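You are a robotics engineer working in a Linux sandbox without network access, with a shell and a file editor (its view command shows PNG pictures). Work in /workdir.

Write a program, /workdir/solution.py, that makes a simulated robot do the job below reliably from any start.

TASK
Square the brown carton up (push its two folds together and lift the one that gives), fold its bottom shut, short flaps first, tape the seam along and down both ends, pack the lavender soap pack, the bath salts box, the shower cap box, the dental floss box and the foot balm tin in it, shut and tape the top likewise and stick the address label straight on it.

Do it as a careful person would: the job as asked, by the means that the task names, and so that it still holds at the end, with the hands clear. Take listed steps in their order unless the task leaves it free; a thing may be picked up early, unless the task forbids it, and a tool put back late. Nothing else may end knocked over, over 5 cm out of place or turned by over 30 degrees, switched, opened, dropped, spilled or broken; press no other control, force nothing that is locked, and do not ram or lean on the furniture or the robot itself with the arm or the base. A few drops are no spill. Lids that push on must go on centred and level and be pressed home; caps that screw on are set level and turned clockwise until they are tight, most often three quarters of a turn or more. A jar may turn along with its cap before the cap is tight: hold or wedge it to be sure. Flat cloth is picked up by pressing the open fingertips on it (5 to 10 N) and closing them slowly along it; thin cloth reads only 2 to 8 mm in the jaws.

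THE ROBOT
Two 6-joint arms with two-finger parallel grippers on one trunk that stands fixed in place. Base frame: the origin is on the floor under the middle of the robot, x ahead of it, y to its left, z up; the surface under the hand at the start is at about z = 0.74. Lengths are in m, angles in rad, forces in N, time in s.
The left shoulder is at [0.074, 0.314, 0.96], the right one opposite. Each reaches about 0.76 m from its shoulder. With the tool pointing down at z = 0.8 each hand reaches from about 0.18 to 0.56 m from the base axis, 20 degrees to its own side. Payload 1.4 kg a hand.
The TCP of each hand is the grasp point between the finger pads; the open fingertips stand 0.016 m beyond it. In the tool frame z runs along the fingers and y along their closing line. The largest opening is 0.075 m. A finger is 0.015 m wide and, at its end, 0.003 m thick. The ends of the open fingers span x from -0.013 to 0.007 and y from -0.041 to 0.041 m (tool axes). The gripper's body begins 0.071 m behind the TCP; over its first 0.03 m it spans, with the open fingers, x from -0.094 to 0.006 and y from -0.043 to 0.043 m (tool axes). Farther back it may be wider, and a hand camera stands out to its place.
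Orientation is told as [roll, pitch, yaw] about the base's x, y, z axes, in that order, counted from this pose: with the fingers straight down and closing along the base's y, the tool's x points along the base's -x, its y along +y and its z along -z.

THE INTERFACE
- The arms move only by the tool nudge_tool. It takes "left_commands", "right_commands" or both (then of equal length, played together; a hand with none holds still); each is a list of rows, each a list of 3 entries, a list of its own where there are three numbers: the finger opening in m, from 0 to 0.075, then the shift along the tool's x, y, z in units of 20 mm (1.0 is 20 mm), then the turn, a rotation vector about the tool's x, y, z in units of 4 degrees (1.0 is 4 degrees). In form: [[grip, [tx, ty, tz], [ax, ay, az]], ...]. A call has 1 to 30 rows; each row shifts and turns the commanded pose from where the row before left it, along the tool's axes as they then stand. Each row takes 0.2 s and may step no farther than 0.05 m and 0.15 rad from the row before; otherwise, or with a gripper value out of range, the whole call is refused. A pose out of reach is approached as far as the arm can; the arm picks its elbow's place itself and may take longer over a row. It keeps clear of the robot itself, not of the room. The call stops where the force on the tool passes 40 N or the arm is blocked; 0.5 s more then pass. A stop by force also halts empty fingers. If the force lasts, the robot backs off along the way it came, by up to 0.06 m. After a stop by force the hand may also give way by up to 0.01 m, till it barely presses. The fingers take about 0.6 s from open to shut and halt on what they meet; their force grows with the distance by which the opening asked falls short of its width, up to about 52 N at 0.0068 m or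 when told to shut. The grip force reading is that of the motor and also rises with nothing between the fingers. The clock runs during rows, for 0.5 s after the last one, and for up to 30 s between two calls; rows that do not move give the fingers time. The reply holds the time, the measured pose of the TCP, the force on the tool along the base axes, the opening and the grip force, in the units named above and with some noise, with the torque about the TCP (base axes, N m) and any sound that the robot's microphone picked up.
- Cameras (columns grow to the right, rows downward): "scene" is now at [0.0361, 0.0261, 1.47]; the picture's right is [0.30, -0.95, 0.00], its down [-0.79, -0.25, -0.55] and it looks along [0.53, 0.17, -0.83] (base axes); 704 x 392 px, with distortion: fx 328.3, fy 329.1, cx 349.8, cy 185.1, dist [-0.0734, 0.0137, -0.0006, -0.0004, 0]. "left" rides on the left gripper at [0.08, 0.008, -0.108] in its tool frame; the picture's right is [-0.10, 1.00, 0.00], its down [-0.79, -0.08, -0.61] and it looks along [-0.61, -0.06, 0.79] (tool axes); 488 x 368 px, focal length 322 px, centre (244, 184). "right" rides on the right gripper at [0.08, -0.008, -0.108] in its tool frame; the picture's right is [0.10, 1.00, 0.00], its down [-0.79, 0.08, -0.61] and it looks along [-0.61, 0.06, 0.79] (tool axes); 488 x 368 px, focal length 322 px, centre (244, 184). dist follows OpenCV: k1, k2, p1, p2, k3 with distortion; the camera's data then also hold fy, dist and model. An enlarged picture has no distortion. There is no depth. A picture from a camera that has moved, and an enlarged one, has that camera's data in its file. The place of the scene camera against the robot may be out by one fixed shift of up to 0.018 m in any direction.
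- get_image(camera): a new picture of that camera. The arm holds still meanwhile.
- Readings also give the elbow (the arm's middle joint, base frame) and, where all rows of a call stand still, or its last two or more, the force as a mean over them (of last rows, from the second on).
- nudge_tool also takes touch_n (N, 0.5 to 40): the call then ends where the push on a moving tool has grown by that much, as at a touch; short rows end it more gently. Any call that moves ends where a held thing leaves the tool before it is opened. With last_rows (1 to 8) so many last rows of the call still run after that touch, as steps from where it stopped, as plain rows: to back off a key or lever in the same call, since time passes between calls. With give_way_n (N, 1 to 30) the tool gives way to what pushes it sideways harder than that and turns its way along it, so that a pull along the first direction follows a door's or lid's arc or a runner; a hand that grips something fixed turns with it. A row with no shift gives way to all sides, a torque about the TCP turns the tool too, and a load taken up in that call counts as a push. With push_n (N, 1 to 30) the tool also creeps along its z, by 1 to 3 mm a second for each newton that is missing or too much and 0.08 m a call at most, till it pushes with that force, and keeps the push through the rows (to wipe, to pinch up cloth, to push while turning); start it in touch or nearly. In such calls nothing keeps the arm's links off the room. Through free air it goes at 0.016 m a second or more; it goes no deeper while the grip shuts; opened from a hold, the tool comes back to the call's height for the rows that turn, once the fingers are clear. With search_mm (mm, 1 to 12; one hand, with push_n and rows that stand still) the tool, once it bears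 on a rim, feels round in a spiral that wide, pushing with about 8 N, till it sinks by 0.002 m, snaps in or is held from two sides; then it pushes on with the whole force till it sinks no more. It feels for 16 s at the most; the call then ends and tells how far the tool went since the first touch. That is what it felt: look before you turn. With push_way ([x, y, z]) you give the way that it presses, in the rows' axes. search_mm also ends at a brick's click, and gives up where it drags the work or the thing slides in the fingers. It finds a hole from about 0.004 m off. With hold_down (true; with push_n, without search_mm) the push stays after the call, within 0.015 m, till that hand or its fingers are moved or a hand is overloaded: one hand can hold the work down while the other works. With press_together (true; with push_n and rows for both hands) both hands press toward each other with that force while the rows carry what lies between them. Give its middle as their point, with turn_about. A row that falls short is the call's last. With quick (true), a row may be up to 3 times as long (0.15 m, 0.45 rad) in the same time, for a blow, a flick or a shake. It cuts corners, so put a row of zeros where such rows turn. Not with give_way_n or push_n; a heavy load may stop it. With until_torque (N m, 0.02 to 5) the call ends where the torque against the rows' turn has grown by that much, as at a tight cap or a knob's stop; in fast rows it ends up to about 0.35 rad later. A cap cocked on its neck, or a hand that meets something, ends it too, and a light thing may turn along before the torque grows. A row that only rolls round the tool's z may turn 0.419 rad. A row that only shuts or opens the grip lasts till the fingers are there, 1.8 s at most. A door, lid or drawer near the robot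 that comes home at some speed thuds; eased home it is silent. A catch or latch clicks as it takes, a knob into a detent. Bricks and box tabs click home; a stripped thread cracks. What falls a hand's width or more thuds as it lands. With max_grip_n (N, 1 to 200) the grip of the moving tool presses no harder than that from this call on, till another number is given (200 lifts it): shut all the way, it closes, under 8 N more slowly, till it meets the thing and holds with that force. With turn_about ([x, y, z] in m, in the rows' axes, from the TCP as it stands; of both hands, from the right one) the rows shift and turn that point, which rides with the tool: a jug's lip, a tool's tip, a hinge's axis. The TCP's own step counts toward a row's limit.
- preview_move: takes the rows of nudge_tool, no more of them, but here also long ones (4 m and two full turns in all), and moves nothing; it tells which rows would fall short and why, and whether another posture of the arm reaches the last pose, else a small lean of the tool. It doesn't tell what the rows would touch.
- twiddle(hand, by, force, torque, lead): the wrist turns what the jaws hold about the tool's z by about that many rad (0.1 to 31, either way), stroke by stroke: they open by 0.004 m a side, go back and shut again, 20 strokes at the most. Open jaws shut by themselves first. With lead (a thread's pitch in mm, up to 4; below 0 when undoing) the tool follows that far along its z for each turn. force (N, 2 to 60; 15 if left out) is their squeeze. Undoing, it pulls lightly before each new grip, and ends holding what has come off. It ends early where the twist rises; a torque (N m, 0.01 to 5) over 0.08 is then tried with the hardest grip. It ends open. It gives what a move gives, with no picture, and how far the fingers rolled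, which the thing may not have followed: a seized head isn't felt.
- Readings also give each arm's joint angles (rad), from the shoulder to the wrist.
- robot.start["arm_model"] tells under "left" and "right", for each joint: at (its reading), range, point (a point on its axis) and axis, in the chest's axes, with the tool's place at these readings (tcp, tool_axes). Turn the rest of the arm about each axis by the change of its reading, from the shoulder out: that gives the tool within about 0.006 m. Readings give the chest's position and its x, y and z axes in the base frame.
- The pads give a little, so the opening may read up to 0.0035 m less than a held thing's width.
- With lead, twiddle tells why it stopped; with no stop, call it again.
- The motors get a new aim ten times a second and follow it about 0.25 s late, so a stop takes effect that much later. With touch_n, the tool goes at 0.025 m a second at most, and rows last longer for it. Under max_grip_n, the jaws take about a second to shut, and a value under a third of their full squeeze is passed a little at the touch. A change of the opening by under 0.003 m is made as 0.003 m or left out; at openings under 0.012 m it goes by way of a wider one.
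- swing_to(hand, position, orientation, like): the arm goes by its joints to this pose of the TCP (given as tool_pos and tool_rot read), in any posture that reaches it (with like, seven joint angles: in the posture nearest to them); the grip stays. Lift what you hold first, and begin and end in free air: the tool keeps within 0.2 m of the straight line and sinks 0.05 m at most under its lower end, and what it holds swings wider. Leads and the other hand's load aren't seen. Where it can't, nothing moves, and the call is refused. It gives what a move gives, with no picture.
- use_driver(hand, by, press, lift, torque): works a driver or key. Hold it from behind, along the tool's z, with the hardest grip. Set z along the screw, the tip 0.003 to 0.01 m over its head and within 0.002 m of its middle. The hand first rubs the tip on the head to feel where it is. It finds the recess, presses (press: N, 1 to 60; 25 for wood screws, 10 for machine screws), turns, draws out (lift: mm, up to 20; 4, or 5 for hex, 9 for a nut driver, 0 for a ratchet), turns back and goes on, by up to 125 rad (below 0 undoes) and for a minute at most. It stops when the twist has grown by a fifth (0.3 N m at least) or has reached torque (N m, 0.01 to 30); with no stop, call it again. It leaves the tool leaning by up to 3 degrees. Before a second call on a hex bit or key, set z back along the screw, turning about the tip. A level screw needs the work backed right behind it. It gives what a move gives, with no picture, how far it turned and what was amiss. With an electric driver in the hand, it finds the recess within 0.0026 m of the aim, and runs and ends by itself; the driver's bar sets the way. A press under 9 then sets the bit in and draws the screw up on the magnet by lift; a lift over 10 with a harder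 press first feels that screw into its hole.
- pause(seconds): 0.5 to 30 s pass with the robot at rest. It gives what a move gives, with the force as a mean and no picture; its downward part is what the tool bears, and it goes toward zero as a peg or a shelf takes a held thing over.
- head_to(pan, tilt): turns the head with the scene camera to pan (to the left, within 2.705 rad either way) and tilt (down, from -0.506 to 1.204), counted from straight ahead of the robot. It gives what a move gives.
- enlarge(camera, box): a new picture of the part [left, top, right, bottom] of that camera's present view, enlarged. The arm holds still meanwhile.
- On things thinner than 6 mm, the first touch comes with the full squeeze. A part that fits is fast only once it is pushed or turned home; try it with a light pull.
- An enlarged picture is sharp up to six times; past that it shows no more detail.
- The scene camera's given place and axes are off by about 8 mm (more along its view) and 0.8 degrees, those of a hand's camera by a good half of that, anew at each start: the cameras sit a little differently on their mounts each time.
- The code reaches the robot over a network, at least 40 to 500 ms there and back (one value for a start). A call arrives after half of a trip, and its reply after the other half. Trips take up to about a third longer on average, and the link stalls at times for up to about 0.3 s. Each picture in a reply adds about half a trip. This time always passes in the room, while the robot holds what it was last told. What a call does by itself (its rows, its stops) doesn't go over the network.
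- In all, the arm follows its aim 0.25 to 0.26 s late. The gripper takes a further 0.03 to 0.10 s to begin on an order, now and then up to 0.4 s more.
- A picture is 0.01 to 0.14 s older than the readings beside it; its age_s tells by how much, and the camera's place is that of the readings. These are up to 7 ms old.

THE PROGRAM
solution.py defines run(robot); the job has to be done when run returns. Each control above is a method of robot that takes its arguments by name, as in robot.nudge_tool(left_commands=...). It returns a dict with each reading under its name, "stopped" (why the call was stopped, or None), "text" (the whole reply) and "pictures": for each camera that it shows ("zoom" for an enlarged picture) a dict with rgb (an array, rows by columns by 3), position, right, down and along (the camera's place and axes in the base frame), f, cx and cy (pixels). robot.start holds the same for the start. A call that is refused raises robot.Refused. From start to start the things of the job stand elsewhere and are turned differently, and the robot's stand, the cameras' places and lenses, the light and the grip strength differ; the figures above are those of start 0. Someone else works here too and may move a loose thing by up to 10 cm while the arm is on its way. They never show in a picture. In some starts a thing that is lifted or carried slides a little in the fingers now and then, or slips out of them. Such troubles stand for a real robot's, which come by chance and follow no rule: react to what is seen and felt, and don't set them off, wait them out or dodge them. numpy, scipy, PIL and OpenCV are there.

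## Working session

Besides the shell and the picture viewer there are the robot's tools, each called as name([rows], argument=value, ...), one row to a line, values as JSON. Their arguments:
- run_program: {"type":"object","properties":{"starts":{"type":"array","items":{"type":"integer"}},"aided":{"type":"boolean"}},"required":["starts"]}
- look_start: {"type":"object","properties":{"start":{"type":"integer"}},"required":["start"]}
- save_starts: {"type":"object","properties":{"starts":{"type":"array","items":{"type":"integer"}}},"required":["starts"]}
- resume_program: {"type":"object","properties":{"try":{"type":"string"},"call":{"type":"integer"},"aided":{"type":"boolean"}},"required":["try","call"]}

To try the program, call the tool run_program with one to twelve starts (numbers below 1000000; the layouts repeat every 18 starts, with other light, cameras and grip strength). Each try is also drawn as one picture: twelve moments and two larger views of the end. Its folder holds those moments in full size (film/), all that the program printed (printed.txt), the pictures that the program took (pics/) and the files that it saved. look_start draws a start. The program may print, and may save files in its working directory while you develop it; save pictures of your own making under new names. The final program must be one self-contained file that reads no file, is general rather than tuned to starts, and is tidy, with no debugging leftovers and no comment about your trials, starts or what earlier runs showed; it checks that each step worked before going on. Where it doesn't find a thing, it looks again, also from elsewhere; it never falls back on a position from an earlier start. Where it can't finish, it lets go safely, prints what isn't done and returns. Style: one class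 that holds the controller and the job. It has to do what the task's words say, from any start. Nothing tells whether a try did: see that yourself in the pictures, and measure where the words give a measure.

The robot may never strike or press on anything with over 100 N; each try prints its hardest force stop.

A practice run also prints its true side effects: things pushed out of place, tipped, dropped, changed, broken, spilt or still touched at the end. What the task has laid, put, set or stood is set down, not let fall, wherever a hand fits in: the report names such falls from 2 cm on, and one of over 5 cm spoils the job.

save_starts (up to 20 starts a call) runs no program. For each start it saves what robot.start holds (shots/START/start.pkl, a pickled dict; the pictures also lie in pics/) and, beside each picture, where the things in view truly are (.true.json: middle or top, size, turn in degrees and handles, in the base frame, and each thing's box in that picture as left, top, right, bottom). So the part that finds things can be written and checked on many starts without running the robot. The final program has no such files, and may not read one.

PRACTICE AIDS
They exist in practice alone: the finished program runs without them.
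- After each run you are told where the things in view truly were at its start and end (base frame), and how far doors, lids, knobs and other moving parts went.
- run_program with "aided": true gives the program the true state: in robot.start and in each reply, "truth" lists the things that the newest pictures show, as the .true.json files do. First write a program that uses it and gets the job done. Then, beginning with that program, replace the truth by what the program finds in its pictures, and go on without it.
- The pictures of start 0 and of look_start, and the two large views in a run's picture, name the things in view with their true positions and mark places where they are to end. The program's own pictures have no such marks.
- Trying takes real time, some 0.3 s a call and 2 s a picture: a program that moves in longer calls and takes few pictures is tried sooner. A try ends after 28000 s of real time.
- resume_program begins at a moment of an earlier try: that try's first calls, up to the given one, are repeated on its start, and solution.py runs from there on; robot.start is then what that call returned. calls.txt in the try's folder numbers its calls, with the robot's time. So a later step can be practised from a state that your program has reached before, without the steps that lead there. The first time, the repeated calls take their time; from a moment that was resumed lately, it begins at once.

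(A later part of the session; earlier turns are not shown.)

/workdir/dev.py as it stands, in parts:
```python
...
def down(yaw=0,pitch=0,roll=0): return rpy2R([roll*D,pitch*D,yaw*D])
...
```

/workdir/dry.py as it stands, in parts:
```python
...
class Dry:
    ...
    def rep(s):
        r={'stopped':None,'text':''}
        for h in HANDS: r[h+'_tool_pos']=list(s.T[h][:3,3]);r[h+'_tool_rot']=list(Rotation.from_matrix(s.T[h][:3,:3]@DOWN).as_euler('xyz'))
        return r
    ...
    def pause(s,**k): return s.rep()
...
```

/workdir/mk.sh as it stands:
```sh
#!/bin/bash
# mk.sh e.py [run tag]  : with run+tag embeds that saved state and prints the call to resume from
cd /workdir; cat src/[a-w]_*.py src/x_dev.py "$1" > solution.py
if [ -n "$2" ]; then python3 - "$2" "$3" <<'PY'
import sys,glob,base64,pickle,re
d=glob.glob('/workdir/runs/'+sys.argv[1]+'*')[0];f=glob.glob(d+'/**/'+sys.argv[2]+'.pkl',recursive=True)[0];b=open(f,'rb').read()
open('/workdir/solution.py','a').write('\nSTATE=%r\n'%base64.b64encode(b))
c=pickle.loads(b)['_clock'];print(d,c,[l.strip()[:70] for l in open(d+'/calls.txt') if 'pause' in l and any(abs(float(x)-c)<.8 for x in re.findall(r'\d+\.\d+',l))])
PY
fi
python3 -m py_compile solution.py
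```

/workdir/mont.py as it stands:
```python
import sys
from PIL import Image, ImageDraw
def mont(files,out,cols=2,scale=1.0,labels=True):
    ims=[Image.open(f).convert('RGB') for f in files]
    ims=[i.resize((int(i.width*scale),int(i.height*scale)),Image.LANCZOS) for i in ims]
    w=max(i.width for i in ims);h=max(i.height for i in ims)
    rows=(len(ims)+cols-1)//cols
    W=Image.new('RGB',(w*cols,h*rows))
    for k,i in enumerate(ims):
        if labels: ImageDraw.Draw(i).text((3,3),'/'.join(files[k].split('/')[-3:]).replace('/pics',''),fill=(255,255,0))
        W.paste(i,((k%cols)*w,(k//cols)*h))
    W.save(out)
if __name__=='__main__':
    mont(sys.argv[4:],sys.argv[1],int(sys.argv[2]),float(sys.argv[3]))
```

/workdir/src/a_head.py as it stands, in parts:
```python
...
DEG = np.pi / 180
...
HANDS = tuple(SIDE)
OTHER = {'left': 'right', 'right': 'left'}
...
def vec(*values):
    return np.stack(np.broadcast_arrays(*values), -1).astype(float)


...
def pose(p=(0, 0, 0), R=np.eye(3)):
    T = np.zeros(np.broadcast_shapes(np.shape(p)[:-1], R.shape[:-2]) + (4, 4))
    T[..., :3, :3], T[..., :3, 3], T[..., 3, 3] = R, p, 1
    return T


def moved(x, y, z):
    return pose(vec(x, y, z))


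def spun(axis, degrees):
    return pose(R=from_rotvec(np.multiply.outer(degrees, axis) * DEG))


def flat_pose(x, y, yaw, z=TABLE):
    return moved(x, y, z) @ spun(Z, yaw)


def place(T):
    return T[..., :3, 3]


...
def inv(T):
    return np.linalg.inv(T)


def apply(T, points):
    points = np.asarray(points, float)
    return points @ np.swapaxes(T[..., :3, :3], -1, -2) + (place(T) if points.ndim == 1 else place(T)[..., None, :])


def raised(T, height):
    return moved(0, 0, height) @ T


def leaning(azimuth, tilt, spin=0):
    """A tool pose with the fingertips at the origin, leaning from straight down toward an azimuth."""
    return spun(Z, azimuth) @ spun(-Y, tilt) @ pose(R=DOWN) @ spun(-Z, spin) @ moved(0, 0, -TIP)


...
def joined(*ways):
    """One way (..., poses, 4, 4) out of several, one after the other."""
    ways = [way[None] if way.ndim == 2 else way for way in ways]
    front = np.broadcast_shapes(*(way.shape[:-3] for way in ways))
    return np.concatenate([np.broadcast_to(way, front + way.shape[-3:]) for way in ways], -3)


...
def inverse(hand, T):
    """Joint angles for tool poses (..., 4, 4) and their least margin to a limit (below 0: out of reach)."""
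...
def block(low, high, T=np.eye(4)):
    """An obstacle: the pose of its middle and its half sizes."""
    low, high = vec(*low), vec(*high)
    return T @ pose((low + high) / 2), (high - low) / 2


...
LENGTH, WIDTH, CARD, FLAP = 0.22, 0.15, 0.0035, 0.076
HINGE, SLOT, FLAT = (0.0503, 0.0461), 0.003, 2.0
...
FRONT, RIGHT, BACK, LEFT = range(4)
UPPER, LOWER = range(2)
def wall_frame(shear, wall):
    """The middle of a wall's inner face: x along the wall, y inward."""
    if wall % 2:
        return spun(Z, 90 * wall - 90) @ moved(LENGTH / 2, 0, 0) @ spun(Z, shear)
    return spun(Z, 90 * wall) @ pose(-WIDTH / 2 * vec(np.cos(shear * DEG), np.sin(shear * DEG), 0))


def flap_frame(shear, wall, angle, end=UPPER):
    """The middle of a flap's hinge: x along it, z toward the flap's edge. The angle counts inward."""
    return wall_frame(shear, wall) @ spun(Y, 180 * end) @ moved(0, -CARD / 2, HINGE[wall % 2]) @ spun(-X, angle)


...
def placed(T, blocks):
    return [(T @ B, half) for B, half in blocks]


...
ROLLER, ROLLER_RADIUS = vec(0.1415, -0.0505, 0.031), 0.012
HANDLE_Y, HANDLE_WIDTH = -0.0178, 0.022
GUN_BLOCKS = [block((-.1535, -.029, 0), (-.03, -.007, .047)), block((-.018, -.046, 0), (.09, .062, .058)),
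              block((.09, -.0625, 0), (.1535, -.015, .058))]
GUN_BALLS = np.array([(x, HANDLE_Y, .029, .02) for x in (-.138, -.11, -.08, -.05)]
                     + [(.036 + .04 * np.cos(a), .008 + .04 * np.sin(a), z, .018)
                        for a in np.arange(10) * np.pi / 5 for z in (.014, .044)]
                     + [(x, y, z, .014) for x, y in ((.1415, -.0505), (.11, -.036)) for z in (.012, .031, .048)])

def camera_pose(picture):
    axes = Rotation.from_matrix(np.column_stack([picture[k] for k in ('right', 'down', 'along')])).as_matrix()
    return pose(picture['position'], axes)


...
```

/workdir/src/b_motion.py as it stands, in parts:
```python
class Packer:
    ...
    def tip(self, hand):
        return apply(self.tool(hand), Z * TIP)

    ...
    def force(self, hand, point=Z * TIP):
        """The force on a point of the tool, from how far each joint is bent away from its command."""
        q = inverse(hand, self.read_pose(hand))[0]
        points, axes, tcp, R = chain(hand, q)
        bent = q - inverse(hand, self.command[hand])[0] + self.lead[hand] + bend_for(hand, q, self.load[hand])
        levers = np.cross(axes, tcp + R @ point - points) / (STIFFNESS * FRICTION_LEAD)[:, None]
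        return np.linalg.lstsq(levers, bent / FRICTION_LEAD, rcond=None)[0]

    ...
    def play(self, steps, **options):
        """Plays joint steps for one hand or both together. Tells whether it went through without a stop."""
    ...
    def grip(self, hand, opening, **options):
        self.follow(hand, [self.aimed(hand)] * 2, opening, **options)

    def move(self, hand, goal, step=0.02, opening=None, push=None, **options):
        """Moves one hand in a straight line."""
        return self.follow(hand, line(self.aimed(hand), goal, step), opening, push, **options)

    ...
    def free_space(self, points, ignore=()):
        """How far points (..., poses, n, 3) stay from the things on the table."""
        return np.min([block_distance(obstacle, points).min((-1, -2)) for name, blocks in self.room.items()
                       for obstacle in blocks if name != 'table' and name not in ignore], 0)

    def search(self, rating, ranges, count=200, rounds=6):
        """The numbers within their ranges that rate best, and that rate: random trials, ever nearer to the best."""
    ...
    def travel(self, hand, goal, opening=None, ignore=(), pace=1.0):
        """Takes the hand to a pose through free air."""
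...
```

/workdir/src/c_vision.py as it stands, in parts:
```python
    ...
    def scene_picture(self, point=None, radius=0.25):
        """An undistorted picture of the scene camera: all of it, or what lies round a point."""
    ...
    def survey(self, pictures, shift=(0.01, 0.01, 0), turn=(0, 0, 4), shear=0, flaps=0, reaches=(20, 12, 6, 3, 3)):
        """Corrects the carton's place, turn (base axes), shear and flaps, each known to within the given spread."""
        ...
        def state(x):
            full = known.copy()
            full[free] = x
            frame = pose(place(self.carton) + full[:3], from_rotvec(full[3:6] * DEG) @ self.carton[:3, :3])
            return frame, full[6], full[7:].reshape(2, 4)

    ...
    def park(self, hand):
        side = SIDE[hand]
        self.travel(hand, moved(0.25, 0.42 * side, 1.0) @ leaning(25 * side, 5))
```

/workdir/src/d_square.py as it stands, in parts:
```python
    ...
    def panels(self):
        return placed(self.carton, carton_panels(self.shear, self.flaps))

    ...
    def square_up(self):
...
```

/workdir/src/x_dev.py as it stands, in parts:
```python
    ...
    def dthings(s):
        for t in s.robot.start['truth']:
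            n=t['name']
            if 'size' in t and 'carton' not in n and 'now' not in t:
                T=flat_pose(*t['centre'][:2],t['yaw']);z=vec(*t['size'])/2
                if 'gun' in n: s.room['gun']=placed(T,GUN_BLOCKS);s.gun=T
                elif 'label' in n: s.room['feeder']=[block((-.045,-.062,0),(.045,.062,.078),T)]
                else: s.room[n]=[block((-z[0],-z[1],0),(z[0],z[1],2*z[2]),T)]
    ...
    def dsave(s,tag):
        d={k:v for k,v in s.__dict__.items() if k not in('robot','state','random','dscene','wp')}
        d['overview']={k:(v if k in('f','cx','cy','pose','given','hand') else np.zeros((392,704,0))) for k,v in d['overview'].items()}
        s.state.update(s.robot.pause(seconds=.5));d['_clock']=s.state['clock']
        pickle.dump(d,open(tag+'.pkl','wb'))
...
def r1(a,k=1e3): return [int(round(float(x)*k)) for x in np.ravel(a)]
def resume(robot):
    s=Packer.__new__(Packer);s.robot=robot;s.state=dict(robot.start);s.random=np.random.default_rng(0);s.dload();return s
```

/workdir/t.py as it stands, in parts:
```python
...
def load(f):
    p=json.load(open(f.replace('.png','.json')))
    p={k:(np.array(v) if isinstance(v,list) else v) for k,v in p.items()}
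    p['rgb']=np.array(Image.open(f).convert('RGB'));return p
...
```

```bash
cd /workdir && cat > src/e_fold.py <<'EOF'

    # ---------------------------------------------------------------- folding the flaps

    def fold_pair(self, first, angle, seconds):
        """Each hand pushes one of two opposite upper flaps in to an angle and holds it there for a while."""
        pair = sorted((first, first + 2), key=lambda wall: -place(self.carton @ wall_frame(self.shear, wall))[1])
        walls, reach = dict(zip(HANDS, pair)), 0.06
        starts = {hand: self.flaps[UPPER, wall] - 22 for hand, wall in walls.items()}
        rest = [panel for i, panel in enumerate(self.panels()[:8]) if i - 4 not in pair]

        def flap(hand, angles):
            return self.carton @ flap_frame(self.shear, walls[hand], angles)

        def tool(hand, angles, lean):
            return pose(apply(flap(hand, angles), (0, -0.006, reach))) @ leaning(*lean) @ moved(0, 0, 0.004)

        def rating(*choice):
            leans = dict(zip(HANDS, (choice[:3], choice[3:])))
            angles = {hand: vec(starts[hand] + 22, 45, 90, angle) for hand in HANDS}
            ways = {hand: tool(hand, angles[hand], leans[hand]) for hand in HANDS}
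            rooms = []
            for hand in HANDS:
                own = block((-0.1, 0.004, 0), (0.1, 0.005, FLAP), flap(hand, angles[hand]))
                mate = inverse(OTHER[hand], ways[OTHER[hand]])[0]
                entry = raised(tool(hand, starts[hand], leans[hand]), vec(0, 0.04))
                rooms += [self.rate(hand, ways[hand], opening=0, other=mate, more=rest + [own]),
                          self.rate(hand, entry, opening=0, other=False, more=rest)]
            return np.minimum(np.min(rooms, 0), 0.025) - 1e-4 * (choice[1] + choice[4])[:, 0]

        for hand in HANDS:
            self.opening[hand] = 0
        choice, rate = self.search(rating, [(-180, 180), (0, 45), (-180, 180)] * 2, 300, 8)
        print('!fold', r1(choice, 1), r1([rate]))
        leans = dict(zip(HANDS, (choice[:3], choice[3:])))
        self.room['carton'] = self.panels()
        for hand in HANDS:
            self.travel(hand, raised(tool(hand, starts[hand], leans[hand]), 0.04), 0)
        del self.room['carton']
        self.play({hand: self.steps(hand, raised(tool(hand, starts[hand], leans[hand]), vec(0.027, 0.013, 0)))
                   for hand in HANDS})

        def push(begin, end, count):
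            steps = {hand: [] for hand in HANDS}
            for hand in HANDS:
                for now in np.linspace(begin[hand], end, count + 1)[1:]:
                    effort = (0.0038, 0.0027)[first] * max(now - starts[hand] - 15, 0) / reach
                    steps[hand] += self.steps(hand, [tool(hand, now, leans[hand])], push=flap(hand, now)[:3, 1] * effort)
            return self.play(steps)

        now=starts
        for a in [a for a in (40,90,112) if a<angle]+[angle]:
            push(now, a, 10 if a<=90 else 5);now=dict.fromkeys(HANDS,a);self.rep(a,.22 if a in(90,angle) else 0)
        self.robot.pause(seconds=seconds)
        self.rep('held',0)
        self.play({hand: self.steps(hand, raised(joined(tool(hand, np.linspace(angle, 0.45 * angle, 8), leans[hand]), tool(hand, 0.45 * angle, leans[hand])), vec(*[0.003] * 8, 0.04)))
                   for hand in HANDS})
        self.flaps[UPPER, pair] = 0.52 * angle
        self.rep('let go')
EOF
cat > e.py <<'EOF'
def run(robot):
    s=resume(robot);s.dthings();s.bench=(.42,-.05,-55)
    s.square_up();s.dsave('stand')
    s.fold_pair(RIGHT,135,8);s.dsave('short')
    s.fold_pair(FRONT,90,5);s.dsave('long')
EOF
./mk.sh e.py 029 cal && time python3 dry.py 7
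```

```text
/workdir/runs/029_start7 61.1 ['32 61.1 s pause']
dry ok 35 calls ['!pinch [-10] [1, 30, 55, 114]', '!plan [-78, 75, 383, -33] [1, 1] [1, 33, 25, -137, 44, 56, -59, -29, 13] [24]', '!grip right [-77, 1, 24] [-1, 2]', '!fold [-14, 33, 15, 73, 37, 5] [4]', '!fold [-68, 40, 27, 30, 37, -65] [8]']
real	0m13.586s
user	0m13.144s
sys	0m0.608s
```

resume_program(try="029_start7", call=32, aided=true)

```text
start 7: the program ran to its end; ended at 193 s after 51 calls; force stops 0; side effects: none; picture: runs/051_start7/film.png
truly, at the start (base frame, m): brown carton middle [0.426, 0.039, 0.742], turned -92.0 degrees; lavender soap pack middle [0.353, 0.226, 0.754], turned 92.0 degrees; brown carton inside top [0.381, 0.041, 0.818], turned -92.0 degrees; bath salts box middle [0.33, 0.336, 0.759], turned 92.0 degrees; shower cap box middle [0.433, 0.288, 0.751], turned -112.0 degrees; dental floss box middle [0.385, 0.445, 0.75], turned 28.0 degrees; foot balm tin middle [0.248, 0.269, 0.752], turned 164.0 degrees; address label middle [0.635, -0.202, 0.815], turned -69.0 degrees; blue tape gun middle [0.433, -0.408, 0.769], turned -7.0 degrees; brown carton left bottom flap middle [0.342, 0.078, 0.748], turned to 0.0 degrees (shut 90.0, open 0.0); brown carton right bottom flap middle [0.333, -0.142, 0.744], turned to -0.0 degrees (shut 90.0, open 0.0); brown carton left wall middle [0.427, 0.074, 0.748], turned to 2.0 degrees (shut 90.0, open 0.0); brown carton front bottom flap middle [0.337, 0.043, 0.742], turned to 0.0 degrees (shut 90.0, open 0.0); brown carton right wall middle [0.418, -0.146, 0.744], turned to 2.0 degrees (shut 90.0, open 0.0); brown carton back bottom flap middle [0.331, -0.107, 0.751], turned to 0.0 degrees (shut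 90.0, open 0.0); brown carton back wall middle [0.419, -0.111, 0.751], turned to 178.0 degrees (shut 90.0, open 0.0)
truly, at the end (base frame, m): brown carton middle [0.449, -0.019, 0.866], turned 138.0 degrees; lavender soap pack middle [0.353, 0.226, 0.754], turned 92.0 degrees; brown carton inside top [0.397, -0.076, 0.911], turned 138.0 degrees; bath salts box middle [0.33, 0.336, 0.759], turned 92.0 degrees; shower cap box middle [0.433, 0.288, 0.751], turned -112.0 degrees; dental floss box middle [0.385, 0.445, 0.75], turned 28.0 degrees; foot balm tin middle [0.248, 0.269, 0.752], turned 164.0 degrees; address label middle [0.635, -0.202, 0.815], turned -69.0 degrees; brown carton front bottom flap middle [0.445, -0.023, 0.955], turned to 8.9 degrees (shut 90.0, open 0.0); brown carton back bottom flap middle [0.361, -0.106, 0.941], turned to 52.0 degrees (shut 90.0, open 0.0); brown carton left bottom flap middle [0.451, -0.122, 0.915], turned to 87.6 degrees (shut 90.0, open 0.0); brown carton right bottom flap middle [0.339, -0.025, 0.914], turned to 88.8 degrees (shut 90.0, open 0.0); brown carton back wall middle [0.341, -0.128, 0.866], turned to 92.6 degrees (shut 90.0, open 0.0); brown carton left wall middle [0.478, -0.149, 0.866], turned to 87.4 degrees (shut 90.0, open 0.0); brown carton right wall middle [0.312, 0.001, 0.866], turned to 87.4 degrees (shut 90.0, open 0.0); brown carton front top flap middle [0.449, -0.018, 0.778], turned to -1.2 degrees (shut 90.0, open 0.0)
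truly, parts that move: brown carton left bottom flap turns from 90 (shut) to 0 (open) degrees: 0 at the start, 0 to 145.2 on the way, 87.6 at the end; brown carton right bottom flap turns from 90 (shut) to 0 (open) degrees: -0 at the start, -0 to 142.5 on the way, 88.8 at the end; brown carton left wall turns from 90 (shut) to 0 (open) degrees: 2 at the start, 2 to 135 on the way, 87.4 at the end; brown carton front bottom flap turns from 90 (shut) to 0 (open) degrees: 0 at the start, -11.5 to 20.6 on the way, 8.9 at the end; brown carton right wall turns from 90 (shut) to 0 (open) degrees: 2 at the start, 2 to 135 on the way, 87.4 at the end; brown carton back bottom flap turns from 90 (shut) to 0 (open) degrees: 0 at the start, -55.4 to 90.3 on the way, 52 at the end; brown carton back wall turns from 90 (shut) to 0 (open) degrees: 178 at the start, 45 to 178 on the way, 92.6 at the end; brown carton back top flap turns from 90 (shut) to 0 (open) degrees: 0 at the start, -3.6 to 10.1 on the way, 10.1 at the end
101] front [423, 38, 742]
up l[-440,257,208]F[0,1,0]w75.0 r[63,60,83]F[0,0,0]w75.0 BBF=-26.5 C[429,37,742]y-95t0 RW=2 
!plan [-57, 75, 358, 22] [1, 1] [2, 32, 25, -150, 68, 58, -51, -21, 16] [24]
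shut l[-441,257,208]F[0,1,0]w75.0 r[133,46,70]F[1,1,0]w2.7 BBF=-52.2 C[432,37,751]y-93t4 RTF=0.6 RW=2 
!survey [362, 15, 863] [-152, 2] [0, 0, -54, 0, 0, 0, 0, 0] [93, 83] front [426, 54, 865]
tilt l[25,-22,159]F[0,0,0]w45.0 r[131,41,78]F[1,3,1]w2.7 BBF=-53.6 BTF=-3.6 C[431,53,863]y-152t70 RTF=1.4 RW=2.8 
!grip right [-56, 1, 30] [-1, -2]
both l[-2,-6,99]F[0,0,-1]w2.6 r[131,41,78]F[1,3,1]w2.7 BBF=-53.7 C[431,53,863]y-152t70 LW=3.1 RTF=1.4 RW=3.1 
138 l[138,-68,92]F[-2,-4,-1]w2.7 r[4,60,99]F[4,3,1]w2.7 BBF=-27.5 BTF=-1.3 C[409,30,873]y140t80 FBF=-4.8 LW=135 RW=135 
93 l[77,-98,105]F[2,-2,1]w2.7 r[52,82,103]F[-2,1,2]w2.6 BBF=-19.1 BTF=-1.3 C[492,2,868]y126t89 FBF=-11.5 LW=91.8 RW=91.8 
!survey [427, -44, 866] [125, 92] [0, 0, -28, 0, 0, 0, 0, 0] [94] front [488, 2, 866]
stands l[96,-95,139]F[0,0,0]w39.7 r[50,112,137]F[-1,0,0]w39.6 BBF=-22.3 BTF=-1.2 C[494,2,866]y125t90 FBF=-0.9 LW=91.8 RW=91.8 
!fold [-97, 35, -13, 75, 38, 4] [3]
40 l[85,2,92]F[3,0,2]w0.0 r[-91,-3,94]F[-4,1,3]w0.0 BBF=-22.3 C[494,2,866]y125t90 FBF=-0.9 LBF=25 LW=90.9 RBF=31.5 RW=90.9 
90 l[60,2,40]F[0,0,2]w0.0 r[-61,-1,48]F[-1,0,4]w0.0 BBF=-22.3 C[494,2,866]y125t90 FBF=-0.9 LBF=92.9 LW=90.9 RBF=100.4 RTF=1.2 RW=90.9 
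112 l[65,2,13]F[-2,0,2]w0.0 r[-58,7,14]F[1,0,2]w0.0 BBF=-22.3 C[494,2,866]y125t90 FBF=-0.9 LBF=126.8 LW=90.9 RBF=129.8 RTF=1.2 RW=90.9 
135 l[73,2,2]F[-3,0,4]w0.0 r[-71,6,-1]F[3,1,3]w0.0 C[494,2,866]y125t90 FBF=-0.9 LBF=145.2 LW=90.8 RBF=142.5 RTF=1.2 RW=90.9 
held l[73,2,2]F[-3,0,4]w0.0 r[-71,6,-1]F[3,1,3]w0.0 C[494,2,866]y125t90 FBF=-0.9 LBF=145.2 LW=90.8 RBF=142.5 RTF=1.2 RW=90.9 
let go l[63,-1,111]F[-1,0,-2]w0.0 r[-62,-1,117]F[0,0,1]w0.0 BBF=-22.3 C[495,3,866]y125t90 FBF=-0.9 LBF=87.3 LW=90.7 RBF=84.7 RTF=1.2 RW=90.7 
!fold [-60, 40, 37, 63, 13, -127] [6]
40 l[2,-67,101]F[1,-6,3]w0.0 r[-5,50,92]F[0,5,3]w0.0 BBF=36.7 C[488,1,866]y129t90 FBF=12.5 LBF=87.3 LW=89.5 RBF=86.1 RW=89.5 
90 l[-3,-58,64]F[2,-5,8]w0.0 r[-5,42,49]F[-1,4,11]w0.0 BBF=90.3 BTF=10.1 C[478,-9,866]y129t90 FBF=20.3 LBF=90 LW=88.9 RBF=90 RW=88.9 
held l[-3,-58,64]F[2,-5,8]w0.0 r[-5,42,49]F[-1,4,11]w0.0 BBF=90.3 BTF=10.1 C[478,-9,866]y129t90 FBF=20.3 LBF=90 LW=88.9 RBF=90 RW=88.9 
let go l[3,-42,137]F[-1,0,-1]w0.0 r[-6,42,134]F[0,0,1]w0.0 BBF=52 C[449,-19,866]y138t90 FBF=8.9 FTF=-1.2 LBF=87.6 LW=87.4 RBF=88.8 RW=87.4
```

```bash
cd /workdir && python3 mont.py v/a.png 2 1 $(ls runs/051_start7/pics/*.png | grep -v /000_ | sort -V | tail -4)
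```

```text
(no output)
```

View /workdir/v/a.png

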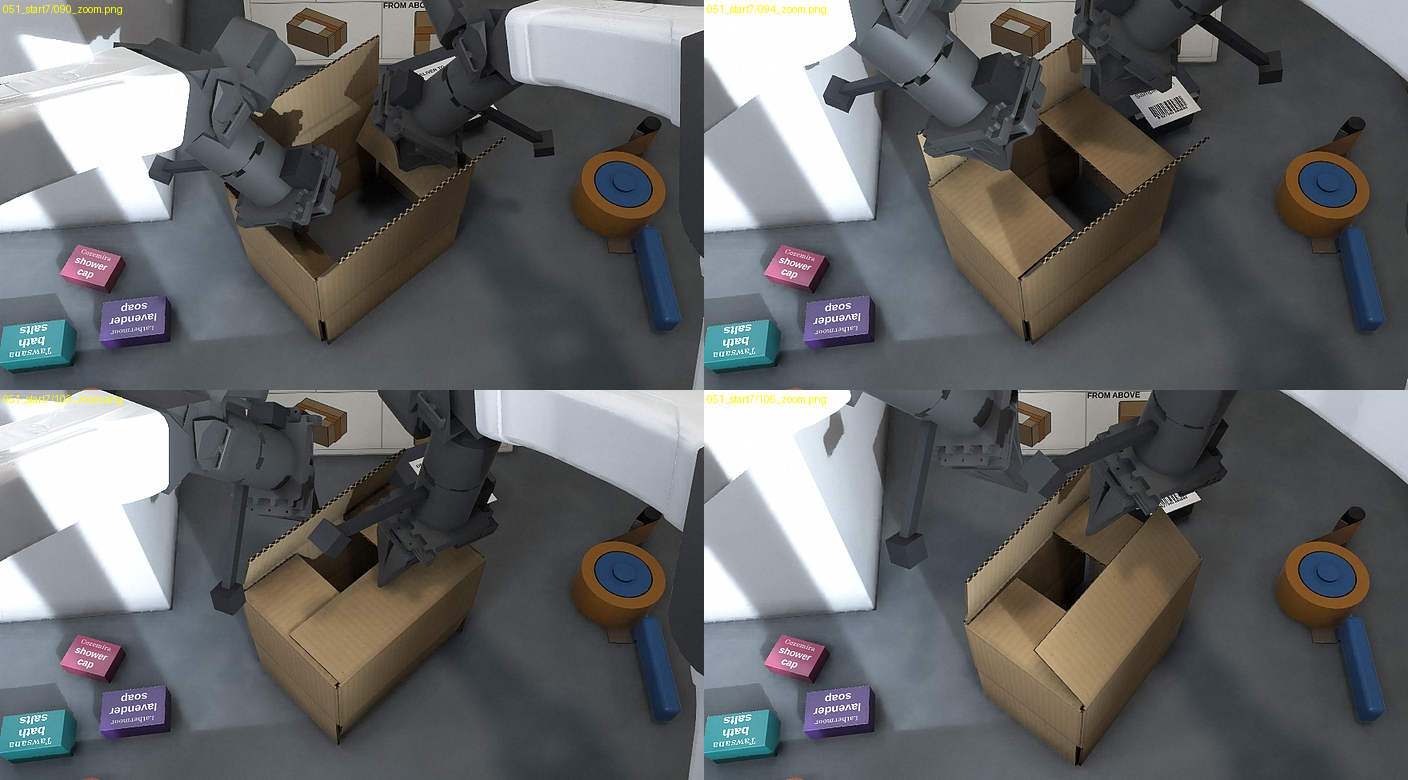

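```bash
cd /workdir && python3 - <<'EOF'
p='src/e_fold.py';s=open(p).read()
a=s.index("        def push(begin")
s=s[:a]+'''        def reached(hand):
            _, inward, up = apply(inv(flap(hand, 0.0)), self.tip(hand))
            return np.arctan2(inward, up) / DEG % 360 - 360 * (inward < 0 < up) + 3

        def sweep(hand, angles, efforts):
            return [self.steps(hand, [tool(hand, one, leans[hand])], push=flap(hand, one)[:3, 1] * effort)[0]
                    for one, effort in zip(angles, efforts)]

        now, effort = dict(starts), dict.fromkeys(HANDS, 0.0)
        for _ in range(12):
            goals = {hand: min(now[hand] + 28, min(now.values()) + 60, angle) for hand in HANDS}
            self.play({hand: sweep(hand, np.linspace(now[hand], goals[hand], 5)[1:], [effort[hand]] * 4)
                       for hand in HANDS})
            for hand in HANDS:
                now[hand] = min(reached(hand), angle)
                effort[hand] = np.clip(-self.force(hand) @ flap(hand, now[hand])[:3, 1], 0, 9)
            print(r1(list(now.values()),1),r1(list(effort.values()),1),end=' ')
            if min(now.values()) > angle - 4:
                break
        self.robot.pause(seconds=seconds)
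        self.rep('held')
        self.play({hand: sweep(hand, np.linspace(angle, 0.5 * angle, 11)[1:], np.linspace(effort[hand], 0, 10))
                   + self.steps(hand, raised(tool(hand, 0.5 * angle, leans[hand]), vec(0.015, 0.04)))
                   for hand in HANDS})
        self.flaps[UPPER, pair] = 0.68 * angle - 9
        self.survey([self.scene_picture(place(self.carton), 0.22)], (0.01, 0.01, 0), (0, 0, 5), 3,
                    [[6] * 4, [0] * 4], (30, 20, 12, 6, 3, 3))
        self.rep('let go',0)

    def seam(self):
        """The middle of the upper seam: x along it, toward the end on the robot's right."""
        top = self.carton @ moved(0, 0, HINGE[0] + CARD / 2)
        return top @ spun(Z, 180 * (top[1, 0] > 0))
'''
open(p,'w').write(s)
p='src/a_head.py';s=open(p).read()
s=s.replace('''

def camera_pose(''','''# The hand takes the gun one way to move it on the table, and the other way round to tape with it.
CARRYING = moved(-0.062, HANDLE_Y, 0.007) @ leaning(0, 20)
TAPING = moved(-0.036, HANDLE_Y, 0.007) @ leaning(0, 15, 180)


def gun_at(seam, x, z, pitch):
    """The gun with its roller's axis at x, z in the seam's plane and its head pitched down."""
    return seam @ moved(x, 0, z) @ spun(Y, pitch) @ spun(X, 90) @ pose(-ROLLER)


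def camera_pose(''',1)
open(p,'w').write(s)
open('src/f_tape.py','w').write('''
    # ---------------------------------------------------------------- the tape gun

    def take_gun(self, grasp):
        self.travel('right', raised(self.gun @ grasp, 0.075), 0.06)
        self.move('right', self.gun @ grasp, 0.015)
        self.grip('right', 0, max_grip_n=200)
        del self.room['gun']
        self.held['right'] = np.column_stack([apply(inv(grasp), GUN_BALLS[:, :3]), GUN_BALLS[:, 3]])
        self.load['right'] = np.r_[0, 0, 3.4, apply(inv(grasp), (0.02, 0, 0.028))]
        self.move('right', raised(self.gun @ grasp, 0.09), 0.015)

    def lay_gun(self, spot, grasp):
        self.travel('right', raised(spot @ grasp, 0.05))
        self.move('right', raised(spot @ grasp, 0.002), 0.01)
        self.load['right'] = None
        self.move('right', spot @ grasp)
        self.grip('right', 0.06)
        self.held['right'], self.gun, self.room['gun'] = None, spot, placed(spot, GUN_BLOCKS)
        self.move('right', raised(spot @ grasp, 0.08))

    def turning_place(self):
        """A free place where the gun can be laid down with the one grasp and taken with the other."""
        def rating(x, y, yaw):
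            spot = flat_pose(x, y, yaw)
            ways = joined(*(raised(spot @ grasp, vec(0, 0.07)) for grasp in (CARRYING, TAPING)))
            points = apply(spot, GUN_BALLS[:, :3])
            return np.min([self.rate('right', ways, ('tips', 'gun'), opening=0.06, other=False),
                           self.free_space(points, ('gun',)) - 0.02, points[..., 0].min((-1, -2)) - self.edge - 0.02], 0)

        (x, y, yaw), rate = self.search(rating, [(0.25, 0.65), (-0.7, -0.25), (-130, 130)])
        print('!park', r1([x, y]), round(yaw), r1([rate]))
        return flat_pose(x, y, yaw)
''')
EOF
cat > g.py <<'EOF'
RP=apply(inv(TAPING),ROLLER)
def gunsteps(s,S,keys,step=.008):
    out=[]
    for a,b in zip(keys,keys[1:]):
        a,b=vec(*a),vec(*b);n=int(np.ceil(max(np.linalg.norm(b[:2]-a[:2])/step,abs(b[2]-a[2])/4,np.abs(b[3:]-a[3:]).max()/1.5,1)))
        for k in range(1,n+1):
            x,z,phi,fx,fz=a+(b-a)*k/n
            out+=s.steps('right',[gun_at(S,x,z,phi)@TAPING],0,np.r_[S[:3,:3]@(fx,0,fz),RP])
    return out
def gunrep(s,S,tag,w=.13):
    G=s.tool('right')@inv(TAPING);p=apply(G,ROLLER);L=inv(S)@G
    if w: s.scene_picture(p,w)
    print(tag,r1(apply(inv(S),p)),'phi',round(np.arctan2(-L[2,0],L[0,0])/DEG),'ax',r1(L[[0,2],2],1/DEG),'F',r1(s.force('right',RP)@S[:3,:3],1),'L',r1(apply(inv(S),s.tip('left'))),r1(s.force('left')@S[:3,:3],1),s.angles(),(s.state['stopped'] or '')[:80],s.state.get('text','').partition('sound')[2][:80])
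EOF
cat g.py - > e.py <<'EOF'
def run(robot):
    s=resume(robot);s.edge=.18
    s.fold_pair(RIGHT,158,5);s.dsave('short')
    s.fold_pair(FRONT,90,10);s.dsave('long')
    s.room['carton']=s.panels()
    s.park('left')
    spot=s.turning_place();s.take_gun(CARRYING);s.lay_gun(spot,CARRYING);s.take_gun(TAPING);s.rep('gun');s.dsave('gun')
EOF
./mk.sh e.py 051 stand && time python3 dry.py 7
```

```text
/workdir/runs/051_start7 132.9 ['60 132.9 s pause']
dry ok 34 calls ['!fold [-42, 22, 4, 47, 21, -17] [-6]', '!fold [-59, 37, 54, 32, 27, -107] [12]', '!park [298, -371] -82 [34]']
real	0m8.527s
user	0m8.420s
sys	0m0.229s
```

```bash
cd /workdir && python3 - <<'EOF'
p='src/e_fold.py';s=open(p).read()
s=s.replace('''            return pose(apply(flap(hand, angles), (0, -0.006, reach))) @ leaning(*lean) @ moved(0, 0, 0.004)
''','''            azimuth, spin, first_tilt, last_tilt = lean
            tilt = first_tilt + (last_tilt - first_tilt) * np.clip((angles - angle + 65) / 65, 0, 1)
            axes = leaning(azimuth, tilt) @ spun(Z, spin)
            return pose(apply(flap(hand, angles), (0, -0.006, reach))) @ axes @ moved(0, 0, 0.004)
''')
s=s.replace("choice[:3], choice[3:]","choice[:4], choice[4:]").replace("vec(starts[hand] + 22, 45, 90, angle)","np.linspace(starts[hand] + 22, angle, 5)")
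s=s.replace(" - 1e-4 * (choice[1] + choice[4])[:, 0]","").replace("[(-180, 180), (0, 45), (-180, 180)] * 2, 300, 8)","[(-180, 180), (-180, 180), (0, 45), (0, 45)] * 2, 300, 10)").replace("np.minimum(np.min(rooms, 0), 0.025)","np.min(rooms, 0)")
open(p,'w').write(s)
EOF
./mk.sh e.py 051 stand && time python3 dry.py 7
```

```text
/workdir/runs/051_start7 132.9 ['60 132.9 s pause']
dry ok 33 calls ['!fold [-45, -3, 21, 20, 34, 11, 43, 29] [2]', '!fold [-73, -67, 42, 35, 34, 93, 41, 36] [21]', '!park [302, -349] 58 [34]']
real	0m11.395s
user	0m11.225s
sys	0m0.364s
```

```bash
cd /workdir && sed -i 's/RIGHT,158,5/RIGHT,155,8/' e.py && ./mk.sh e.py 051 stand && python3 dry.py 7
```

```text
/workdir/runs/051_start7 132.9 ['60 132.9 s pause']
dry ok 33 calls ['!fold [-84, 2, 44, 16, 89, -32, 44, 23] [7]', '!fold [-73, -67, 42, 35, 34, 93, 41, 36] [21]', '!park [324, -398] -94 [34]']
```

resume_program(try="051_start7", call=60, aided=true)

```text
start 7: the program crashed; ended at 238 s after 41 calls; force stops 3, the hardest at 50 N; side effects: pc carton back bottom is still touched; pc carton front bottom is still touched; pc carton left bottom is still touched; picture: runs/052_start7/film.png
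truly, at the start (base frame, m): brown carton middle [0.426, 0.039, 0.742], turned -92.0 degrees; lavender soap pack middle [0.353, 0.226, 0.754], turned 92.0 degrees; brown carton inside top [0.381, 0.041, 0.818], turned -92.0 degrees; bath salts box middle [0.33, 0.336, 0.759], turned 92.0 degrees; shower cap box middle [0.433, 0.288, 0.751], turned -112.0 degrees; dental floss box middle [0.385, 0.445, 0.75], turned 28.0 degrees; foot balm tin middle [0.248, 0.269, 0.752], turned 164.0 degrees; address label middle [0.635, -0.202, 0.815], turned -69.0 degrees; blue tape gun middle [0.433, -0.408, 0.769], turned -7.0 degrees; brown carton left bottom flap middle [0.342, 0.078, 0.748], turned to 0.0 degrees (shut 90.0, open 0.0); brown carton right bottom flap middle [0.333, -0.142, 0.744], turned to -0.0 degrees (shut 90.0, open 0.0); brown carton left wall middle [0.427, 0.074, 0.748], turned to 2.0 degrees (shut 90.0, open 0.0); brown carton front bottom flap middle [0.337, 0.043, 0.742], turned to 0.0 degrees (shut 90.0, open 0.0); brown carton right wall middle [0.418, -0.146, 0.744], turned to 2.0 degrees (shut 90.0, open 0.0); brown carton back bottom flap middle [0.331, -0.107, 0.751], turned to 0.0 degrees (shut 90.0, open 0.0); brown carton back wall middle [0.419, -0.111, 0.751], turned to 178.0 degrees (shut 90.0, open 0.0)
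truly, at the end (base frame, m): brown carton middle [0.452, -0.383, 0.915], turned 125.0 degrees; lavender soap pack middle [0.353, 0.226, 0.754], turned 92.0 degrees; brown carton inside top [0.403, -0.417, 0.85], turned 125.0 degrees; bath salts box middle [0.33, 0.336, 0.759], turned 92.0 degrees; shower cap box middle [0.433, 0.288, 0.751], turned -112.0 degrees; dental floss box middle [0.385, 0.445, 0.75], turned 28.0 degrees; foot balm tin middle [0.248, 0.269, 0.752], turned 164.0 degrees; address label middle [0.635, -0.202, 0.815], turned -69.0 degrees; brown carton back bottom flap middle [0.358, -0.442, 0.802], turned to 29.8 degrees (shut 90.0, open 0.0); brown carton left bottom flap middle [0.446, -0.474, 0.851], turned to 97.3 degrees (shut 90.0, open 0.0); brown carton back wall middle [0.422, -0.397, 0.765], turned to 92.4 degrees (shut 90.0, open 0.0); brown carton right bottom flap middle [0.359, -0.355, 0.848], turned to 93.6 degrees (shut 90.0, open 0.0); brown carton front bottom flap middle [0.387, -0.429, 0.949], turned to -24.8 degrees (shut 90.0, open 0.0); brown carton left wall middle [0.501, -0.481, 0.84], turned to 87.6 degrees (shut 90.0, open 0.0); brown carton right wall middle [0.372, -0.298, 0.84], turned to 87.6 degrees (shut 90.0, open 0.0); brown carton back top flap middle [0.493, -0.346, 0.748], turned to 2.5 degrees (shut 90.0, open 0.0)
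truly, parts that move: brown carton left bottom flap turns from 90 (shut) to 0 (open) degrees: 0 at the start, 0 to 159.4 on the way, 97.3 at the end; brown carton right bottom flap turns from 90 (shut) to 0 (open) degrees: -0 at the start, -0 to 157.1 on the way, 93.6 at the end; brown carton left wall turns from 90 (shut) to 0 (open) degrees: 2 at the start, 2 to 135 on the way, 87.6 at the end; brown carton front bottom flap turns from 90 (shut) to 0 (open) degrees: 0 at the start, -46.7 to 14.3 on the way, -24.8 at the end; brown carton right wall turns from 90 (shut) to 0 (open) degrees: 2 at the start, 2 to 135 on the way, 87.6 at the end; brown carton back bottom flap turns from 90 (shut) to 0 (open) degrees: 0 at the start, -55.4 to 91.1 on the way, 29.8 at the end; brown carton back wall turns from 90 (shut) to 0 (open) degrees: 178 at the start, 45 to 178 on the way, 92.4 at the end; brown carton back top flap turns from 90 (shut) to 0 (open) degrees: 0 at the start, -3.6 to 2.5 on the way, 2.5 at the end
!fold [-84, 2, 44, 16, 89, -32, 44, 23] [7]
[2, 0] [0, 1] [19, 9] [3, 4] [45, 33] [3, 4] [74, 59] [5, 5] [110, 91] [3, 5] [140, 128] [3, 4] [155, 155] [2, 2] held l[83,1,-10]F[-2,0,1]w0.0 r[-84,0,-12]F[3,0,0]w0.0 C[495,0,866]y125t90 FBF=-0.9 LBF=159.4 LW=89.8 RBF=157.1 RTF=1.2 RW=89.8 
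!survey [426, -43, 866] [125, 90] [1, 96, -23, 96, 0, 0, 0, 0] [96] front [489, 0, 866]
let go l[53,-1,98]F[-1,0,-1]w0.0 r[-54,3,100]F[0,0,0]w0.0 BBF=-22.4 C[495,0,866]y125t90 FBF=-0.9 LBF=96.4 LW=89.7 RBF=94.9 RTF=1.2 RW=89.7 
!fold [-75, -64, 45, 45, 23, 86, 41, 42] [22]
[-2, -26] [1, 0] [7, -12] [3, 3] [21, 11] [6, 3] [28, 37] [8, 6] [81, 85] [0, 2] [90, 90] [0, 1] held l[-2,-15,44]F[-2,0,-2]w0.0 r[0,17,49]F[0,0,1]w0.0 BBF=66.1 C[426,-33,866]y135t90 FBF=1.8 FTF=-0.6 LBF=96.1 LW=88.1 RBF=94.7 RW=88.1 
!survey [412, -50, 866] [122, 90] [52, 96, 52, 96, 0, 0, 0, 0] [8] front [477, -10, 866]
let go l[-1,-55,133]F[0,0,0]w0.0 r[-6,20,133]F[0,1,1]w0.0 BBF=41.4 C[426,-33,866]y135t90 FBF=1.8 FTF=-0.6 LBF=96.1 LW=88.1 RBF=94.7 RW=88.1 
!park [383, -372] 59 [34]
Traceback (most recent call last):
  File "solution.py", line 1137, in run
    spot=s.turning_place();s.take_gun(CARRYING);s.lay_gun(spot,CARRYING);s.take_gun(TAPING);s.rep('gun');s.dsave('gun')
                                                                         ~~~~~~~~~~^^^^^^^^
  File "solution.py", line 1032, in take_gun
    self.travel('right', raised(self.gun @ grasp, 0.075), 0.06)
    ~~~~~~~~~~~^^^^^^^^^^^^^^^^^^^^^^^^^^^^^^^^^^^^^^^^^^^^^^^^
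  File "solution.py", line 624, in travel
    raise Trouble(f'the {hand} arm met something on its way')
<run_path>.Trouble: the right arm met something on its way
```

```bash
cd /workdir && python3 mont.py v/a.png 3 0.66 $(ls runs/052_start7/pics/*.png | grep -v /000_ | sort -V | tail -4 | head -4 | tail -3) && cat src/e_fold.py | sed -n 1,50p
```

```text
    # ---------------------------------------------------------------- folding the flaps

    def fold_pair(self, first, angle, seconds):
        """Each hand pushes one of two opposite upper flaps in to an angle and holds it there for a while."""
        pair = sorted((first, first + 2), key=lambda wall: -place(self.carton @ wall_frame(self.shear, wall))[1])
        walls, reach = dict(zip(HANDS, pair)), 0.06
        starts = {hand: self.flaps[UPPER, wall] - 22 for hand, wall in walls.items()}
        rest = [panel for i, panel in enumerate(self.panels()[:8]) if i - 4 not in pair]

        def flap(hand, angles):
            return self.carton @ flap_frame(self.shear, walls[hand], angles)

        def tool(hand, angles, lean):
            azimuth, spin, first_tilt, last_tilt = lean
            tilt = first_tilt + (last_tilt - first_tilt) * np.clip((angles - angle + 65) / 65, 0, 1)
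            axes = leaning(azimuth, tilt) @ spun(Z, spin)
            return pose(apply(flap(hand, angles), (0, -0.006, reach))) @ axes @ moved(0, 0, 0.004)

        def rating(*choice):
            leans = dict(zip(HANDS, (choice[:4], choice[4:])))
            angles = {hand: np.linspace(starts[hand] + 22, angle, 5) for hand in HANDS}
            ways = {hand: tool(hand, angles[hand], leans[hand]) for hand in HANDS}
            rooms = []
            for hand in HANDS:
                own = block((-0.1, 0.004, 0), (0.1, 0.005, FLAP), flap(hand, angles[hand]))
                mate = inverse(OTHER[hand], ways[OTHER[hand]])[0]
                entry = raised(tool(hand, starts[hand], leans[hand]), vec(0, 0.04))
                rooms += [self.rate(hand, ways[hand], opening=0, other=mate, more=rest + [own]),
                          self.rate(hand, entry, opening=0, other=False, more=rest)]
            return np.min(rooms, 0)

        for hand in HANDS:
            self.opening[hand] = 0
        choice, rate = self.search(rating, [(-180, 180), (-180, 180), (0, 45), (0, 45)] * 2, 300, 10)
        print('!fold', r1(choice, 1), r1([rate]))
        leans = dict(zip(HANDS, (choice[:4], choice[4:])))
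        self.room['carton'] = self.panels()
        for hand in HANDS:
            self.travel(hand, raised(tool(hand, starts[hand], leans[hand]), 0.04), 0)
        del self.room['carton']
        self.play({hand: self.steps(hand, raised(tool(hand, starts[hand], leans[hand]), vec(0.027, 0.013, 0)))
                   for hand in HANDS})

        def reached(hand):
            _, inward, up = apply(inv(flap(hand, 0.0)), self.tip(hand))
            return np.arctan2(inward, up) / DEG % 360 - 360 * (inward < 0 < up) + 3

        def sweep(hand, angles, efforts):
            return [self.steps(hand, [tool(hand, one, leans[hand])], push=flap(hand, one)[:3, 1] * effort)[0]
```

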